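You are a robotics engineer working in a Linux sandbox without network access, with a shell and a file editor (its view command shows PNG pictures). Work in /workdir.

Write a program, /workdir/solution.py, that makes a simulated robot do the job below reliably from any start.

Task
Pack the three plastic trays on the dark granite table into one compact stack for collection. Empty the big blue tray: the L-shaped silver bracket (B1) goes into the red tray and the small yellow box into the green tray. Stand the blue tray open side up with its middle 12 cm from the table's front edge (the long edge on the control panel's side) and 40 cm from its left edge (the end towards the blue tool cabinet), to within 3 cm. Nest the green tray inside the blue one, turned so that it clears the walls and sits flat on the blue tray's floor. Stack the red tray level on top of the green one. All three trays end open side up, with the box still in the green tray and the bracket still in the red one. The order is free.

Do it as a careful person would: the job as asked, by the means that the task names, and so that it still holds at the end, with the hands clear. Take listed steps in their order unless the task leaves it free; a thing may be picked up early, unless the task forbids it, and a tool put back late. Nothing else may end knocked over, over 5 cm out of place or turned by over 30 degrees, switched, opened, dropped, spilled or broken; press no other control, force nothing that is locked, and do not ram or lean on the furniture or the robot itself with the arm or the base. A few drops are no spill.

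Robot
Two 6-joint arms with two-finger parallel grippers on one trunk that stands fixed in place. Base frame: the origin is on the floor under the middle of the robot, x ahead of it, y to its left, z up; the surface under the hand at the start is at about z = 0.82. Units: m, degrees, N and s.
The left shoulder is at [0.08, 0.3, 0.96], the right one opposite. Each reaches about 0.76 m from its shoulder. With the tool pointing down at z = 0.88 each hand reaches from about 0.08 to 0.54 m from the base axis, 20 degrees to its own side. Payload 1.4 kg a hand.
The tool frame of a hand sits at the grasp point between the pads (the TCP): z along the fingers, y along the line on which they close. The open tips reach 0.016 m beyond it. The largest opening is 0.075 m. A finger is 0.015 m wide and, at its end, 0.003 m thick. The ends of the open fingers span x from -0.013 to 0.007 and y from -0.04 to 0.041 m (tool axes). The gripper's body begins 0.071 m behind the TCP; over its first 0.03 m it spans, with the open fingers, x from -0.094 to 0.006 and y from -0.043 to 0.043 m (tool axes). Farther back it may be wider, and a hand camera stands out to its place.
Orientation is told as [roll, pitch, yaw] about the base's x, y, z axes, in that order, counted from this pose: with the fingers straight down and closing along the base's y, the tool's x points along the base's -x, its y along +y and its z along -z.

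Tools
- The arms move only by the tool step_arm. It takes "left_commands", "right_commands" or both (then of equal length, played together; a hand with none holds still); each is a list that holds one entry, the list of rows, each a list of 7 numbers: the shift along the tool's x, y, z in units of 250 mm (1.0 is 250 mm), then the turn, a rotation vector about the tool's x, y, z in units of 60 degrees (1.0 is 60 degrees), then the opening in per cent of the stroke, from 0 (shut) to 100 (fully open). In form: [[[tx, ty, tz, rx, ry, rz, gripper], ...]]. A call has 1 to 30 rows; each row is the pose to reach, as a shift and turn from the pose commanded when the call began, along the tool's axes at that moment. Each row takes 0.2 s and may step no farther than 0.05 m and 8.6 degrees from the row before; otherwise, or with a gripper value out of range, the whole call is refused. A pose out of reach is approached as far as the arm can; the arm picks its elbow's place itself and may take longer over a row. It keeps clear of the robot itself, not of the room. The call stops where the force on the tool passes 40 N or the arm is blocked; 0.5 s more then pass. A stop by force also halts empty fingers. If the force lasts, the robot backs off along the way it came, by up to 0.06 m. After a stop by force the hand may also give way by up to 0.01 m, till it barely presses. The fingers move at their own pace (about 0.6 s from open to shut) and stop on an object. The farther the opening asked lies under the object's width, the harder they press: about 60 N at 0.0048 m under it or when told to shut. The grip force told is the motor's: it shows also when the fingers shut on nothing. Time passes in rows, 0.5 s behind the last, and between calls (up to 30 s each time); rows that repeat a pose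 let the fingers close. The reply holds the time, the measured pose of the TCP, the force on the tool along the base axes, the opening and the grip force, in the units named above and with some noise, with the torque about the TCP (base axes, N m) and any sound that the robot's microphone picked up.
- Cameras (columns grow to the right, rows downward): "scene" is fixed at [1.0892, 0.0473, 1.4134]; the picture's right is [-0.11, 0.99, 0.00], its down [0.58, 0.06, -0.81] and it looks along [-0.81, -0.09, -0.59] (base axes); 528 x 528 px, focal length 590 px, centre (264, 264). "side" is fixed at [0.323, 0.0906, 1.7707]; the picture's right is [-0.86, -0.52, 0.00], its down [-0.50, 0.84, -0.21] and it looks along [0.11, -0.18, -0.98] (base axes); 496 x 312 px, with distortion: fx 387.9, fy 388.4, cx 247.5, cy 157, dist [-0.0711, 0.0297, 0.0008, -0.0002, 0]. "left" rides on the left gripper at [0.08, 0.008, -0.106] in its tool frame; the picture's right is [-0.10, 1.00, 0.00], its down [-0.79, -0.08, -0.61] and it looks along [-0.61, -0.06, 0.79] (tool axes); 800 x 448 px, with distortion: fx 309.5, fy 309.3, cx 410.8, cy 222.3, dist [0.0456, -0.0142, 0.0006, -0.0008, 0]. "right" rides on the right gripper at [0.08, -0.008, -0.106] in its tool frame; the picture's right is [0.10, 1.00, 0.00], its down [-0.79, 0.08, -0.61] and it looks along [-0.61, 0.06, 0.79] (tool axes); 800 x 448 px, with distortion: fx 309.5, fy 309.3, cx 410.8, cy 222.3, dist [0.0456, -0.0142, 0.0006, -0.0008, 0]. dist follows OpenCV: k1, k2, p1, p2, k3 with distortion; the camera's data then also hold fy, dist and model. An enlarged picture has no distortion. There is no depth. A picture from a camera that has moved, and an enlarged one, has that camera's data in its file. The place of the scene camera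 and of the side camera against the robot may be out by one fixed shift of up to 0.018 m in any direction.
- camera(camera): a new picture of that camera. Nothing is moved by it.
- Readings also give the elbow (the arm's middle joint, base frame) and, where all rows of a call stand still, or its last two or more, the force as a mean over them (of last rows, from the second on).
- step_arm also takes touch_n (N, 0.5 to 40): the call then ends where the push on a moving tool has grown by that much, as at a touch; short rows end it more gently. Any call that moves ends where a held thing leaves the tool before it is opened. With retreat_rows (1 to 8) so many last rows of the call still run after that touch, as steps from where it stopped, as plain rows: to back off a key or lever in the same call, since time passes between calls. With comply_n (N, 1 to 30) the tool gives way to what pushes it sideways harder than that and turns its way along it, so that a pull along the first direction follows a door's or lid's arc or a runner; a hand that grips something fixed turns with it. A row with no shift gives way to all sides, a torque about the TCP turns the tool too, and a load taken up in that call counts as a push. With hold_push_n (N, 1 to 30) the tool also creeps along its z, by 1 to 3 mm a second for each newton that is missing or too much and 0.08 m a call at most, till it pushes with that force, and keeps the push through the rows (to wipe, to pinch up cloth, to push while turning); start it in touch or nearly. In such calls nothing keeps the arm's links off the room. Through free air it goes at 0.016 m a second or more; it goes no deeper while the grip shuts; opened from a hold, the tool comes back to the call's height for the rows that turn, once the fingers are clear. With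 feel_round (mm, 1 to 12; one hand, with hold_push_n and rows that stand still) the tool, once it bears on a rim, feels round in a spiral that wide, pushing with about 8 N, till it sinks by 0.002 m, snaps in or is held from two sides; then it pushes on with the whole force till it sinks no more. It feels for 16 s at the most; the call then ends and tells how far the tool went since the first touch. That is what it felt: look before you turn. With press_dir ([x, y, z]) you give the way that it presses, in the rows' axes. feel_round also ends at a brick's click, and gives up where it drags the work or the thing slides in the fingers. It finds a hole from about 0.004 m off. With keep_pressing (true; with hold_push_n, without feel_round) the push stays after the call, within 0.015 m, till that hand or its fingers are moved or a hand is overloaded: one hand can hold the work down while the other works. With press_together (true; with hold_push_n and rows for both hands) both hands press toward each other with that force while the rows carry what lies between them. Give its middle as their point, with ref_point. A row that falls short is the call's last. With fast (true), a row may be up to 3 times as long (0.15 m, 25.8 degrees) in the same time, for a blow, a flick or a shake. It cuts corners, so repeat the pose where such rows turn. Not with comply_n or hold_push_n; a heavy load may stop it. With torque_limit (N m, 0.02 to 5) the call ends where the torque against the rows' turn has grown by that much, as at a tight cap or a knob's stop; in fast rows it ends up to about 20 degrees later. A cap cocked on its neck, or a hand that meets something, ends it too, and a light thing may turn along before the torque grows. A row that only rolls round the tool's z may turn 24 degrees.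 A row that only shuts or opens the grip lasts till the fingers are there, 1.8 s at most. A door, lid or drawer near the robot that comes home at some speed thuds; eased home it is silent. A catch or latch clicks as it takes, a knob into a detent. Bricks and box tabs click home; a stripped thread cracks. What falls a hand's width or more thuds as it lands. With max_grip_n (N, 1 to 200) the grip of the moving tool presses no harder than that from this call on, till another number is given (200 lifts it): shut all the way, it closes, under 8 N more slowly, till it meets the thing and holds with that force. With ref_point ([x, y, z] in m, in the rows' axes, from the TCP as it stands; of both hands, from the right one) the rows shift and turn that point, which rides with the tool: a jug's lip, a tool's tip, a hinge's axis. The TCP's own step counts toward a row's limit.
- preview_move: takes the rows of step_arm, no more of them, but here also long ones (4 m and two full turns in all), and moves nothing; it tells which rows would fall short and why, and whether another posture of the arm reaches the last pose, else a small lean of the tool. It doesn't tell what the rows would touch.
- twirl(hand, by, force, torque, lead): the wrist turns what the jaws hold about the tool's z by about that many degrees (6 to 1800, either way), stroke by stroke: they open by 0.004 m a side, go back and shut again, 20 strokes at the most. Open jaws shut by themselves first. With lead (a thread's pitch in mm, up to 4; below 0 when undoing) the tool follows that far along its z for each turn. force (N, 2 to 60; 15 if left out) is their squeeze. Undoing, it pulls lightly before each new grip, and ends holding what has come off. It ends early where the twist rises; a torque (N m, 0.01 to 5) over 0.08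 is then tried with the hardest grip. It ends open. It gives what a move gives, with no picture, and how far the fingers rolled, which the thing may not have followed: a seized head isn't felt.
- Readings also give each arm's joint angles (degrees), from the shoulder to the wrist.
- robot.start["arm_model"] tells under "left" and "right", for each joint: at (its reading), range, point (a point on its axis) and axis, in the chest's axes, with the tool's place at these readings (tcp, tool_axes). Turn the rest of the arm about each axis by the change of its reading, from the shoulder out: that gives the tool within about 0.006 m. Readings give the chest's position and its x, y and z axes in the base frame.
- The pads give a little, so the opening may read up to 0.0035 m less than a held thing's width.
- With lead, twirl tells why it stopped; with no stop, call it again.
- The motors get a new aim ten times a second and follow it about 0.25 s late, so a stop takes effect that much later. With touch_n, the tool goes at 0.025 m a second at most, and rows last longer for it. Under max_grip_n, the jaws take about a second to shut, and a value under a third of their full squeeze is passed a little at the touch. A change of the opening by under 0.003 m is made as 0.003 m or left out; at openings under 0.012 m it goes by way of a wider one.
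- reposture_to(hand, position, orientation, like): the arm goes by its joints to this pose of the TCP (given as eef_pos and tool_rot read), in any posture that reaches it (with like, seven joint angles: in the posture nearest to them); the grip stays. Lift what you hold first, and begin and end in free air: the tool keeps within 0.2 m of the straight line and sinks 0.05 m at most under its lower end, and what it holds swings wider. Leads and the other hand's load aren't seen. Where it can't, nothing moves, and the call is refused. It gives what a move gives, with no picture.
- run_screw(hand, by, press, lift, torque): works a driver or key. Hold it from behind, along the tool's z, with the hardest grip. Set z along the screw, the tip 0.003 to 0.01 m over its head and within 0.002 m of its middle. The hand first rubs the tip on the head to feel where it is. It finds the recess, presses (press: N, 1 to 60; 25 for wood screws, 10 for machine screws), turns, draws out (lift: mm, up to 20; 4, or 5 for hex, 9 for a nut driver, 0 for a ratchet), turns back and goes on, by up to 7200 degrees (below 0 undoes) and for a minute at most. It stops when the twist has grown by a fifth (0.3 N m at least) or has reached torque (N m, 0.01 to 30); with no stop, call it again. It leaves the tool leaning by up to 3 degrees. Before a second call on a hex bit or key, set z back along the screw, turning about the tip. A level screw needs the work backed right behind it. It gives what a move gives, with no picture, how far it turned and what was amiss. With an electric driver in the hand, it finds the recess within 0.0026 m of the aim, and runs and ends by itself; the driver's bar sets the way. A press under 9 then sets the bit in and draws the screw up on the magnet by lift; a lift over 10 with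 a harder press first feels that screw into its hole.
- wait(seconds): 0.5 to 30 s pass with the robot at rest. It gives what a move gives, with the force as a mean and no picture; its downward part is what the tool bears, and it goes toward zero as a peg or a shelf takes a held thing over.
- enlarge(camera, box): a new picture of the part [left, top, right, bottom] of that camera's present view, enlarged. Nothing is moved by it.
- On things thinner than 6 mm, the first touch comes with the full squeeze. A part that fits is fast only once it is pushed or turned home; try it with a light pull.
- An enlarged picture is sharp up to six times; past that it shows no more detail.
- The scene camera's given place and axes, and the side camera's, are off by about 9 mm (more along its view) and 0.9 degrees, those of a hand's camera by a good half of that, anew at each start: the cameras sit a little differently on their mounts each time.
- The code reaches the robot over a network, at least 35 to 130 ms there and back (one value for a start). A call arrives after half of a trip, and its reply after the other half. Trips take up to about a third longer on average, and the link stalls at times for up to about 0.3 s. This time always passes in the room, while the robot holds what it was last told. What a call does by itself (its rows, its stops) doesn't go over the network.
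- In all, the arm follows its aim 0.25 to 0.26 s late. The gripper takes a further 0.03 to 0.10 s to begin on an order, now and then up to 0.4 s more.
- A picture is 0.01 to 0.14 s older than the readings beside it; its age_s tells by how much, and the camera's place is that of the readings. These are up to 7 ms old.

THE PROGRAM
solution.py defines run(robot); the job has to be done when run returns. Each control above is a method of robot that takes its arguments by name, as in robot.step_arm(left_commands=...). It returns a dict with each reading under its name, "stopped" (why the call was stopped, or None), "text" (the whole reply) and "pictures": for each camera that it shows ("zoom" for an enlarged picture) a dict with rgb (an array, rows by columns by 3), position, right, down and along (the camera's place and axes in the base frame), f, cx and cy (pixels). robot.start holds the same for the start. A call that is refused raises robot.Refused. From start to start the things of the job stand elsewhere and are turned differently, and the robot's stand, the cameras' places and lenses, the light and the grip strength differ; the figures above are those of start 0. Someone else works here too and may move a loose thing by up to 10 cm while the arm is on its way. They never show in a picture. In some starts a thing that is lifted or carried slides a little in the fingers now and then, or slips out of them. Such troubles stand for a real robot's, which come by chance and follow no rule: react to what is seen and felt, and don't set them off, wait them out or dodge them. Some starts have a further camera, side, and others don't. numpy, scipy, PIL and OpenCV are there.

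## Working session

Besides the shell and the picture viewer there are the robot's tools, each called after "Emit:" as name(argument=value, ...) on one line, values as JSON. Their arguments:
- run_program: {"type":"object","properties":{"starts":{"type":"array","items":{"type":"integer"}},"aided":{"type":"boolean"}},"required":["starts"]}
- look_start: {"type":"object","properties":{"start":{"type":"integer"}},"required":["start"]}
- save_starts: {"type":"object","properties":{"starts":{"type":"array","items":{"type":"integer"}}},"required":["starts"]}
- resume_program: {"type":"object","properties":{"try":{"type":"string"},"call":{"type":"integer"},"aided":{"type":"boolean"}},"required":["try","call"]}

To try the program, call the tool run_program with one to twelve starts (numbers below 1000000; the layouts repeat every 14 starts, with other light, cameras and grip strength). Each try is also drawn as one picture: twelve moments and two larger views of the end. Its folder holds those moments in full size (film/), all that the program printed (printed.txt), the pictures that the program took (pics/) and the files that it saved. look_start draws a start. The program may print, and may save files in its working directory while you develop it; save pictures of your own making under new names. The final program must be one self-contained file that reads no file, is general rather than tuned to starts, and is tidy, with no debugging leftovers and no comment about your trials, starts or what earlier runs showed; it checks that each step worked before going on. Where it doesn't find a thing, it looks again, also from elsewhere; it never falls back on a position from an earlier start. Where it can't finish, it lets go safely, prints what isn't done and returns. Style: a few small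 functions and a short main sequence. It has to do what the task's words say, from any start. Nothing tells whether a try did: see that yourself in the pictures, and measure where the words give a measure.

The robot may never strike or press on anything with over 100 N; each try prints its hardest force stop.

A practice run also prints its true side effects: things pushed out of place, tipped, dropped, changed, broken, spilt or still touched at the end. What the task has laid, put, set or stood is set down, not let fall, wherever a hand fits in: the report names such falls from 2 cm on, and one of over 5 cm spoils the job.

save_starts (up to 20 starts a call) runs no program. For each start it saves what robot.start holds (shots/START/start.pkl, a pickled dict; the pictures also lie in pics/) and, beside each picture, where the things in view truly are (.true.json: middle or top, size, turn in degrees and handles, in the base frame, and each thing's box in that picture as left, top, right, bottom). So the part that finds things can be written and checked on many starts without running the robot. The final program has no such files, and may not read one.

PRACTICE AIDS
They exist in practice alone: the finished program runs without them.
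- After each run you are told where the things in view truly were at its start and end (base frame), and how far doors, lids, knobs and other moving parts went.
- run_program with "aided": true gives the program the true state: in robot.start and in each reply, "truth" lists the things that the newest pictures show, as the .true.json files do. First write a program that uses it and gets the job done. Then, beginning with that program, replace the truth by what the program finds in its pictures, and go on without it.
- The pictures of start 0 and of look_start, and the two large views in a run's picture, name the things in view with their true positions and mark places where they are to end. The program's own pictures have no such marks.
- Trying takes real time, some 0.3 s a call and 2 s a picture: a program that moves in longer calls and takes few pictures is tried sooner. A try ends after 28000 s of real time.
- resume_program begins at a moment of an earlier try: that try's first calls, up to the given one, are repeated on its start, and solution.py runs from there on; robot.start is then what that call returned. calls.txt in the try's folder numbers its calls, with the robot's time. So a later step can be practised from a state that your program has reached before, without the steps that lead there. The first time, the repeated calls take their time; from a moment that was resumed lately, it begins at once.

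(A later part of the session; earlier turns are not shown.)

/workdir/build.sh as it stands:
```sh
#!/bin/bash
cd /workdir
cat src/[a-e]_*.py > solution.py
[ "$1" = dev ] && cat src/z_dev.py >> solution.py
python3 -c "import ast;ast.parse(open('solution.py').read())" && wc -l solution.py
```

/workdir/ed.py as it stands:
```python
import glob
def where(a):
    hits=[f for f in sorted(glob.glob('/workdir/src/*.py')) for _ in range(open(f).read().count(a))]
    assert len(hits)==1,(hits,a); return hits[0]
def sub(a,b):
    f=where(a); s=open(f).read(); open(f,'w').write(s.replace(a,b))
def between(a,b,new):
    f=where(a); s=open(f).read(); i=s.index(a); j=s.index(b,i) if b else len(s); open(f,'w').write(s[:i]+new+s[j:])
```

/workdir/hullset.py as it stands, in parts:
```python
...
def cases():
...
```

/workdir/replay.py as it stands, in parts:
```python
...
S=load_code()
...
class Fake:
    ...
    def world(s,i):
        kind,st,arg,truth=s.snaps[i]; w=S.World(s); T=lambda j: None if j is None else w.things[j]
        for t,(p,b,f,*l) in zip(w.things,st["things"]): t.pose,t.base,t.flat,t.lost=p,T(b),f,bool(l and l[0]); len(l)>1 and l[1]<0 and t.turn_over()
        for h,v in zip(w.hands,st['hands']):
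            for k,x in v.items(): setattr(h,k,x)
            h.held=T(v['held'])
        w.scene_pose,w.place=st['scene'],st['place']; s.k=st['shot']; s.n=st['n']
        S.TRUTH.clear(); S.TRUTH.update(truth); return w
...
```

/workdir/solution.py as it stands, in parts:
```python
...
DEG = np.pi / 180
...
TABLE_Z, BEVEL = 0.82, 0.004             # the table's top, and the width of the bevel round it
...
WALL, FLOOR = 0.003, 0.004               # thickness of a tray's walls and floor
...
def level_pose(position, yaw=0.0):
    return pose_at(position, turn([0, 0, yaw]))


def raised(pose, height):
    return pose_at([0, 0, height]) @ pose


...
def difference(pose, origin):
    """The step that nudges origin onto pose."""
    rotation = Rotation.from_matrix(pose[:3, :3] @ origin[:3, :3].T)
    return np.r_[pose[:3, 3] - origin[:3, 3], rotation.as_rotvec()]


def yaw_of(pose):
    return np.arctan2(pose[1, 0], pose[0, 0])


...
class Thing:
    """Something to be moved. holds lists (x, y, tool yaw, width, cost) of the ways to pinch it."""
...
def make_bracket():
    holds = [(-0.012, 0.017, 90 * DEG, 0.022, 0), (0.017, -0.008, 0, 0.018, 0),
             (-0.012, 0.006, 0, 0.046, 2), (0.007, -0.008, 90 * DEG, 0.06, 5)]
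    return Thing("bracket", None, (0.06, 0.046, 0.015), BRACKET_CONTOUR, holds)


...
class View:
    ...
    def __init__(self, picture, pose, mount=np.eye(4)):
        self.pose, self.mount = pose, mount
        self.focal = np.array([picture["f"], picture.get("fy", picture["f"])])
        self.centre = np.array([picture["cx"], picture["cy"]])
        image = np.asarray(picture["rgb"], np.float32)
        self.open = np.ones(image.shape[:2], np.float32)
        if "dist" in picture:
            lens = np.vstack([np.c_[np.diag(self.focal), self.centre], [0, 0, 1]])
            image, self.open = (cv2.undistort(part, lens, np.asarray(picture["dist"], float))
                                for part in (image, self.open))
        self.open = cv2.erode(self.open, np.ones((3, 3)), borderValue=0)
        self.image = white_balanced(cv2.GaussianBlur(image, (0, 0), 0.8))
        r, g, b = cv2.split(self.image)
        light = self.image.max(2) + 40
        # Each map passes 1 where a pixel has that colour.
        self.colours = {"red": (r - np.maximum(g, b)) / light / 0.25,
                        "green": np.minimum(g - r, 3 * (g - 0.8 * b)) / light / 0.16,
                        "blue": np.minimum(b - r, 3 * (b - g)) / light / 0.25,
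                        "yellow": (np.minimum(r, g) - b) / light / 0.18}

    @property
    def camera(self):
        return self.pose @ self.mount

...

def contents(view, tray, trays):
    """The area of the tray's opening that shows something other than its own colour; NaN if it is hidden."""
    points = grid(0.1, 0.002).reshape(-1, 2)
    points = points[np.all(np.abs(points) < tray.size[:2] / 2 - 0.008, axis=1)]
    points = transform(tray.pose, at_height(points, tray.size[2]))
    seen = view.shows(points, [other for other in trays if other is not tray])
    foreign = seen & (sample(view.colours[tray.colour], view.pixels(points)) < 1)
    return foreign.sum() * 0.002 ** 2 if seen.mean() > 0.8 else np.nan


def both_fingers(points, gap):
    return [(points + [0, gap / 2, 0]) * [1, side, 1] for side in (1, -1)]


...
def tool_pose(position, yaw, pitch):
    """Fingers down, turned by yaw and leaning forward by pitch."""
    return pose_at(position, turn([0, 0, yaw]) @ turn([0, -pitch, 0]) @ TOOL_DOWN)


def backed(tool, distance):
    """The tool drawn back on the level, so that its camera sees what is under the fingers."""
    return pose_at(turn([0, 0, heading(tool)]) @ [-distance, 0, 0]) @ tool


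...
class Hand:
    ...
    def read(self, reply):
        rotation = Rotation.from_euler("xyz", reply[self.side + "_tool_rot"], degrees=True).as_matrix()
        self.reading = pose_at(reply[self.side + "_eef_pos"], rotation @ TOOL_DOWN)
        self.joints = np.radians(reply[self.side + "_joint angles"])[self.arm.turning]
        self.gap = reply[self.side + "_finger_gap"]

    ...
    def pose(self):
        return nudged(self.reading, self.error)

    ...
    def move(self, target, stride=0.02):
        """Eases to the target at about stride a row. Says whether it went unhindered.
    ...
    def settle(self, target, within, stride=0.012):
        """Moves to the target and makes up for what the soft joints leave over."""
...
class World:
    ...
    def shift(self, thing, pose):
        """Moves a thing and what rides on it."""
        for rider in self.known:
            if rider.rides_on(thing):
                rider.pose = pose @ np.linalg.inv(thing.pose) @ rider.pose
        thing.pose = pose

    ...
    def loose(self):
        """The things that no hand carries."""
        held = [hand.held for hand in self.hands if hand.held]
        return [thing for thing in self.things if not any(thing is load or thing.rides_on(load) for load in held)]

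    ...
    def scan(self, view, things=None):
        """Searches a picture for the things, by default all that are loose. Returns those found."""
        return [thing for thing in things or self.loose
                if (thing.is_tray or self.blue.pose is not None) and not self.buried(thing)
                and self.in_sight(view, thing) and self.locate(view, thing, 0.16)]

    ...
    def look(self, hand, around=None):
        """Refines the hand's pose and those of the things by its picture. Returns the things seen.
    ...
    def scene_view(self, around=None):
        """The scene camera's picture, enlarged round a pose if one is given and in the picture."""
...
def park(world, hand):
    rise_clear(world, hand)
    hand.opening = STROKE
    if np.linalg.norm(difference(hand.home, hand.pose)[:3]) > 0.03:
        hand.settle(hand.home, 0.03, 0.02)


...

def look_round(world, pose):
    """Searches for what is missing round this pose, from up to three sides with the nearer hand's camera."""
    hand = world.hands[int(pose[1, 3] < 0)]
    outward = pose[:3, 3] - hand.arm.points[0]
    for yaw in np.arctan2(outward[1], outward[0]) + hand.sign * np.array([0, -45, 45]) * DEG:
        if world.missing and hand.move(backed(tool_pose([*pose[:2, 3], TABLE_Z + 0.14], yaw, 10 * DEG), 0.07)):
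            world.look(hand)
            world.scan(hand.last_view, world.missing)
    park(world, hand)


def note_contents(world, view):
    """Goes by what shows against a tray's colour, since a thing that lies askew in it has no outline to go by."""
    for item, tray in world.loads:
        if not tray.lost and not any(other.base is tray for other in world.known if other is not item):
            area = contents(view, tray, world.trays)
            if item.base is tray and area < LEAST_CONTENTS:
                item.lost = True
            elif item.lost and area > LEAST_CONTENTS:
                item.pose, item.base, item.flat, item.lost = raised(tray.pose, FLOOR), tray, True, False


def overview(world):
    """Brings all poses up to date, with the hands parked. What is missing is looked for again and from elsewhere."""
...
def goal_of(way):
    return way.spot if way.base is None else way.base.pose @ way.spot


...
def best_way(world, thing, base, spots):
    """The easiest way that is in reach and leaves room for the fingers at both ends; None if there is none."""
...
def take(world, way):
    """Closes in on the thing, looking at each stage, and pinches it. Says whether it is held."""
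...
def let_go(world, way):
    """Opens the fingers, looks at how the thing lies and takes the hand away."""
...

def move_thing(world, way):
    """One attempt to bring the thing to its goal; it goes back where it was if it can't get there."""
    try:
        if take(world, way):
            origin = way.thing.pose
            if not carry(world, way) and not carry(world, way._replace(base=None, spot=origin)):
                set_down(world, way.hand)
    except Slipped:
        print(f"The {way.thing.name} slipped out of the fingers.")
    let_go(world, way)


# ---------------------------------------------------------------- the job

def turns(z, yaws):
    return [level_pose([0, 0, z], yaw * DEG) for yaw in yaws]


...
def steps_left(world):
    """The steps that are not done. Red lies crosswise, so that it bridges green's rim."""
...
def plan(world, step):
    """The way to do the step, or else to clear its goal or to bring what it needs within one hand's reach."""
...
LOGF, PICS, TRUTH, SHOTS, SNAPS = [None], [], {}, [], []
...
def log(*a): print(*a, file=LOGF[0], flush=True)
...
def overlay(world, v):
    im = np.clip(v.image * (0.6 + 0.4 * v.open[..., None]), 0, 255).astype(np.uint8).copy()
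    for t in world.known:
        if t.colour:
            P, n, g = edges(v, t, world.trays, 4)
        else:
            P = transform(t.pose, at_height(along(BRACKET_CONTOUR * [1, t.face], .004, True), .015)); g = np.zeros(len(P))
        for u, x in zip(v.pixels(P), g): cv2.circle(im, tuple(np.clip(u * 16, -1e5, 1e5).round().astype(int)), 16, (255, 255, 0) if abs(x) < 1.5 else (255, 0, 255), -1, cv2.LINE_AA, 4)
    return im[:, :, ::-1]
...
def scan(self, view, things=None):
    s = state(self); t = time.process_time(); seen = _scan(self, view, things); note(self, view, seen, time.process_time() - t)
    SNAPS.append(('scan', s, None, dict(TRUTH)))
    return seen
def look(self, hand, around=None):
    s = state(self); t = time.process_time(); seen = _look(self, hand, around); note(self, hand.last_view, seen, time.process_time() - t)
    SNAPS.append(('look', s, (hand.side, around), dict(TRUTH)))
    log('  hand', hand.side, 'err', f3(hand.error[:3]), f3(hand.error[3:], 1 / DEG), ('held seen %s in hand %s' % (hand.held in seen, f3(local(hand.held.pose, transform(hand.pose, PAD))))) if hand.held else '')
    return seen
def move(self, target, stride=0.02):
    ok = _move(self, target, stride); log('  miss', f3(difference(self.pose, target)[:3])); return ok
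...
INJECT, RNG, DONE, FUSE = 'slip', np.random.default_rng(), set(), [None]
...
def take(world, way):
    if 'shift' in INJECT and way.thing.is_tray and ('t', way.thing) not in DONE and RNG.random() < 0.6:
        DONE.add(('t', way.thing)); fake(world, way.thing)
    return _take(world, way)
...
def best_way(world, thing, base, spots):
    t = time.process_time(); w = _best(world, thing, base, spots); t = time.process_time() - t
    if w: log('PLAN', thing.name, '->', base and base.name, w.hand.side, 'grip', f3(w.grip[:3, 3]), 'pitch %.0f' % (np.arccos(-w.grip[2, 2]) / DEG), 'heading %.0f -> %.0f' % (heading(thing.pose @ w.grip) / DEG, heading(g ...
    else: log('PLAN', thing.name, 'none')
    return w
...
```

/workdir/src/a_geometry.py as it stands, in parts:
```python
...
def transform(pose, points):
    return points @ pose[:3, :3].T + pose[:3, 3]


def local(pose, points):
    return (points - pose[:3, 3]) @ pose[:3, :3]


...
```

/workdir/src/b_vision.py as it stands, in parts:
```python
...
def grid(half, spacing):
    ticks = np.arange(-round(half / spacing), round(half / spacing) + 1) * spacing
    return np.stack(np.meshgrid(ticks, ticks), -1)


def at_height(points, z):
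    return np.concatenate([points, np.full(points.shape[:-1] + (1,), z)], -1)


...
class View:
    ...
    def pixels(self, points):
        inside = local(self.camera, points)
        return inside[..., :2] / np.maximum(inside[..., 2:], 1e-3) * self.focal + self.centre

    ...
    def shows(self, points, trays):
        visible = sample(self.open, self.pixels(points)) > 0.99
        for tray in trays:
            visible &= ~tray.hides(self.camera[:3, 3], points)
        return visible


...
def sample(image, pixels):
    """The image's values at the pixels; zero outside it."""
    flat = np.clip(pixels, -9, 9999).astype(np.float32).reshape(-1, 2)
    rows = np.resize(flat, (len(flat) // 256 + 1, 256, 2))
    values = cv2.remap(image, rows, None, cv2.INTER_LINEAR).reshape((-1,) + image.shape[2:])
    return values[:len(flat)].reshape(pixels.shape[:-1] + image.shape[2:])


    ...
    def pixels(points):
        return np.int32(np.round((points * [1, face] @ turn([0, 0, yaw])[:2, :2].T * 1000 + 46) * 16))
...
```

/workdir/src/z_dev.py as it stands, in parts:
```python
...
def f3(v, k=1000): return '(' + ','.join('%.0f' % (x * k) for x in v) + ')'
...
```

```bash
cd /workdir && cat > t29.py <<'EOF'
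from hullset import *
def silver(v):
    white=v.image.min(2); return np.float32(white/np.maximum(0.7*v.image.max(2),BR*np.median(white)))
def jut(views,item,tray):
    flat=S.grid(0.1,0.002).reshape(-1,2); flat=flat[np.all(np.abs(flat)<tray.size[:2]/2+OUT,1)]
    q=np.vstack([S.at_height(flat,z) for z in ZS(tray)]); P=S.transform(tray.pose,q)
    votes=sum(v.shows(P,[])*np.where(S.sample(v.colours['yellow'] if item.colour else silver(v),v.pixels(P))>1,1,-2) for v in views)
    return P[votes>=3]
C=cases()
for BR,OUT,ZS in ((1.4,0.002,lambda t:(.038,.042,.046,.05)),(1.2,0.002,lambda t:(.038,.042,.046,.05)),(1.0,0.002,lambda t:(.038,.042,.046,.05))):
  print(BR,OUT)
  for d,name,w,views,aim,tr in C:
    c=np.array(tr['centre']); item=w.box if 'box' in name else w.bracket
    if item.colour and BR!=1.4: continue
    ins=lambda c:max(-np.max(np.abs(S.local(t.pose,c)[:2])-t.size[:2]/2) for t in w.trays)
    awk=tr['foot_top_z'][1]>.82+.03
    s='%s%2s %s T%3d z%s in%+3.0f '%('*' if awk else ' ',d,name[-3:],tr['tilt'],S.f3(np.array(tr['foot_top_z'])-.82),1000*ins(c))
    cs=[(t,jut(views,item,t)) for t in w.trays]; cs=[(t,x) for t,x in cs if len(x)]
    s+=' '.join('%s n%d d%.0f in%.0f'%(t.name[:3],len(x),1000*np.linalg.norm((np.median(x,0)-c)[:2]),1000*ins(np.median(x,0))) for t,x in cs)
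    if awk or cs: print(s)
EOF
export OMP_NUM_THREADS=1; python3 t29.py
```

```text
1.4 0.002
* 0 ket T148 z(4,41) in+19 blu n18 d25 in15
* 1 box T 90 z(4,64) in+22 gre n514 d3 in21
* 1 ket T 50 z(0,56) in-11 blu n94 d22 in5
* 2 box T  0 z(35,51) in +1 gre n552 d7 in6
  2 ket T  0 z(4,19) in+30 gre n14 d183 in1
* 3 box T 90 z(0,60) in-18 
  3 ket T  0 z(0,15) in-32 red n1 d31 in-1
* 4 box T180 z(35,51) in+11 gre n1015 d2 in12
* 4 ket T  0 z(35,50) in -3 red n523 d18 in15
* 5 ket T 24 z(4,48) in+28 blu n454 d22 in9
* 6 ket T 62 z(0,60) in-15 blu n77 d19 in3
* 7 ket T 22 z(4,45) in+30 blu n304 d20 in11
* 8 ket T 50 z(0,56) in -7 blu n91 d21 in9
* 9 ket T 48 z(0,55) in-15 blu n101 d24 in7
*10 box T  0 z(28,44) in +3 blu n303 d4 in7
*10 ket T 28 z(4,52) in+14 blu n160 d22 in3
*29 ket T144 z(0,48) in-17 blu n18 d24 in-1
1.2 0.002
* 0 ket T148 z(4,41) in+19 blu n26 d25 in15
* 1 ket T 50 z(0,56) in-11 blu n105 d22 in5
  2 ket T  0 z(4,19) in+30 gre n14 d183 in1
  3 ket T  0 z(0,15) in-32 red n1 d31 in-1
* 4 ket T  0 z(35,50) in -3 red n630 d17 in15
* 5 ket T 24 z(4,48) in+28 blu n511 d23 in9
* 6 ket T 62 z(0,60) in-15 blu n80 d19 in3
* 7 ket T 22 z(4,45) in+30 blu n408 d20 in11
* 8 ket T 50 z(0,56) in -7 blu n101 d21 in9
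* 9 ket T 48 z(0,55) in-15 blu n133 d24 in7
*10 ket T 28 z(4,52) in+14 blu n406 d20 in5
*29 ket T144 z(0,48) in-17 blu n22 d23 in-1
1.0 0.002
  0 ket T180 z(4,19) in+32 blu n47 d147 in1 red n108 d29 in4
* 0 ket T148 z(4,41) in+19 blu n335 d166 in9 red n14 d209 in-1
* 1 ket T 50 z(0,56) in-11 blu n235 d24 in11
  2 ket T  0 z(4,19) in+30 blu n80 d37 in1 gre n14 d183 in1
  3 ket T  0 z(0,15) in-32 blu n30 d275 in5 red n2 d31 in-1
* 4 ket T  0 z(35,50) in -3 red n1427 d29 in25
* 5 ket T 24 z(4,48) in+28 blu n557 d23 in9
* 6 ket T 62 z(0,60) in-15 blu n93 d19 in3
* 7 ket T 22 z(4,45) in+30 blu n492 d22 in9
* 8 ket T 50 z(0,56) in -7 blu n161 d17 in5 red n1 d32 in-1
  9 ket T  0 z(4,19) in+25 blu n4 d29 in-1 red n45 d271 in2
* 9 ket T 48 z(0,55) in-15 blu n167 d23 in5 red n34 d218 in5
*10 ket T 28 z(4,52) in+14 blu n472 d20 in5 red n98 d107 in2
*29 ket T144 z(0,48) in-17 blu n31 d26 in1 red n120 d197 in0
```

```bash
cd /workdir && cat > e2.py <<'EOF'
from ed import *
between('def look_round(world, pose):', 'def note_contents(world, view):', '''def nearer_hand(world, pose):
    """The hand on the pose's side, and the direction in which it reaches out to it."""
    hand = world.hands[int(pose[1, 3] < 0)]
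    outward = pose[:3, 3] - hand.arm.points[0]
    return hand, np.arctan2(outward[1], outward[0])


def look_round(world, pose):
    """Pictures of the place at this pose, from three sides by the nearer hand and from the scene camera."""
    (hand, outward), views = nearer_hand(world, pose), []
    for yaw in outward + hand.sign * np.array([-45, 0, 45]) * DEG:
        if hand.move(backed(tool_pose([*pose[:2, 3], TABLE_Z + 0.14], yaw, 10 * DEG), 0.07)):
            world.look(hand)
            views.append(hand.last_view)
    park(world, hand)
    return views + [world.scene_view(pose)]


''')
sub('''        look_round(world, pose)
    if world.missing:
''','''        for view in look_round(world, pose) if world.missing else []:
            world.scan(view, world.missing)
    if world.missing:
''')
sub('''        """Searches a picture for the things, by default all that are loose. Returns those found."""
        return [thing for thing in things or self.loose
''','''        """Searches a picture for the things, by default all that are loose. Returns those found."""
        return [thing for thing in (self.loose if things is None else things)
''')
sub('''        light = self.image.max(2) + 40
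''','''        white, light = self.image.min(2), self.image.max(2) + 40
''')
sub('''                        "yellow": (np.minimum(r, g) - b) / light / 0.18}
''','''                        "yellow": (np.minimum(r, g) - b) / light / 0.18,
                        "silver": white / np.maximum(0.7 * (light - 40), 1.3 * np.median(white) + 1)}
''')
sub('Thing("bracket", None,','Thing("bracket", "silver",')
sub('        if t.colour:\n','        if t is not world.bracket:\n')
between('def contents(view, tray, trays):','def both_fingers','''def over_tray(tray, inset, heights):
    """A grid of points over the tray, at these heights above its underside."""
    points = grid(0.1, 0.002).reshape(-1, 2)
    points = points[np.all(np.abs(points) < tray.size[:2] / 2 - inset, axis=1)]
    return transform(tray.pose, np.vstack([at_height(points, z) for z in heights]))


def contents(view, tray, trays):
    """The area of the tray's opening that shows something other than its own colour; NaN if it is hidden."""
    points = over_tray(tray, 0.008, [tray.size[2]])
    seen = view.shows(points, [other for other in trays if other is not tray])
    foreign = seen & (sample(view.colours[tray.colour], view.pixels(points)) < 1)
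    return foreign.sum() * 0.002 ** 2 if seen.mean() > 0.8 else np.nan


def jutting(views, item, tray):
    """The points above the tray's rim at which the pictures agree that the item is."""
    points = over_tray(tray, -0.002, (0.038, 0.042, 0.046, 0.05))
    votes = sum(view.shows(points, []) * np.where(sample(view.colours[item.colour], view.pixels(points)) > 1, 1, -2)
                for view in views)
    return points[votes >= 3]


''')
sub('''def move_thing(world, way):
    """One''','''def lay_flat(world, item):
    """Nudges an item that has landed on a rim or against it till it lies flat."""
    for _ in range(4):
        views = look_round(world, item.pose)
        points, tray = max(((jutting(views, item, tray), tray) for tray in world.trays), key=lambda pair: len(pair[0]))
        if len(points) < 15:
            return
        top = item.pose = level_pose([*np.median(points, 0)[:2], tray.pose[2, 3]])
        push = push_direction(tray, top)
        hand, outward = nearer_hand(world, top)
        start, end = (tool_pose([*top[:2, 3] + reach * push, tray.top + 0.022], outward, 20 * DEG)
                      for reach in (-0.05, 0.03))
        hand.opening = 0.012
        if hand.move(raised(start, 0.05)) and world.look(hand) and hand.settle(start, 0.003):
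            hand.move(end, 0.006)
        park(world, hand)


def push_direction(tray, top):
    inside = local(tray.pose, top[:3, 3])[:2]
    axis = np.argmax(tray.size[:2] / 2 - np.abs(inside))
    return -np.sign(inside[axis]) * tray.pose[:2, axis]


def move_thing(world, way):
    """One''')
sub('''        print(f"The {way.thing.name} slipped out of the fingers.")
    let_go(world, way)
''','''        print(f"The {way.thing.name} slipped out of the fingers.")
    let_go(world, way)
    if way.thing.lost and not way.thing.is_tray:
        lay_flat(world, way.thing)
''')
EOF
python3 e2.py && cat > x_drop.py <<'EOF'

INJECT = ''
BUDGET = 900
MODE = ['along']
_dir = push_direction
def state_of(world, name):
    tr = TRUTH[name]; c = np.array(tr['centre'])
    t = max(world.trays, key=lambda t: -np.max(np.abs(local(t.pose, c)[:2]) - t.size[:2] / 2))
    return '%s T%d z%s %s%+.0f' % (name[-3:], tr['tilt'], f3(np.array(tr['foot_top_z']) - .82), t.name[:3], -1000 * np.max(np.abs(local(t.pose, c)[:2]) - t.size[:2] / 2))
CUR = [None, None]
def push_direction(tray, top):
    log('INJECT push', MODE[0], state_of(*CUR))
    if MODE[0] == 'along': return _dir(tray, top)
    v = tray.pose[:2, 3] - top[:2, 3]; return v / np.linalg.norm(v)
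def pack(world):
    overview(world); move_thing(world, plan(world, steps_left(world)[0]))
    B = world.bracket, world.red, 'angle bracket'; X = world.box, world.green, 'stylus box'
    for item, tray, name in (B, X, B, B, B):
        overview(world); CUR[:] = world, name
        if TRUTH[name]['foot_top_z'][1] > .85: continue
        way = best_way(world, item, tray, turns(FLOOR, range(0, 360, 45)))
        if not way: continue
        if not take(world, way): let_go(world, way); continue
        hand = way.hand; goal = goal_of(way); line = np.linspace(item.pose[:3, 3], goal[:3, 3], 200)
        if item.base is tray: line = np.linspace(goal[:3, 3], world.blue.pose[:3, 3], 200)
        t = tray if RNG.random() < .6 or item.base is None else world.blue
        d = np.max(np.abs(local(t.pose, line)[:, :2]) - t.size[:2] / 2, 1); i = np.argmin(np.abs(d - RNG.uniform(-.008, .008)))
        hand.settle(raised(hand.pose, .873 - item.pose[2, 3]), .005)
        spot = level_pose([*line[i, :2], .873], yaw_of(item.pose) + i / 200 * difference(goal, item.pose)[5])
        hand.settle(spot @ np.linalg.inv(hand.in_hand), .005); world.shift(item, hand.pose @ hand.in_hand)
        let_go(world, way); log('INJECT drop', state_of(world, name))
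        MODE[0] = 'along' if RNG.random() < .6 else 'inward'
        if item.lost: lay_flat(world, item)
        log('INJECT end', state_of(world, name))
    overview(world)
    raise SystemError('experiment over')
EOF
./build.sh dev && cat x_drop.py >> solution.py && python3 -c "import ast;ast.parse(open('solution.py').read())"
```

```text
1411 solution.py
```

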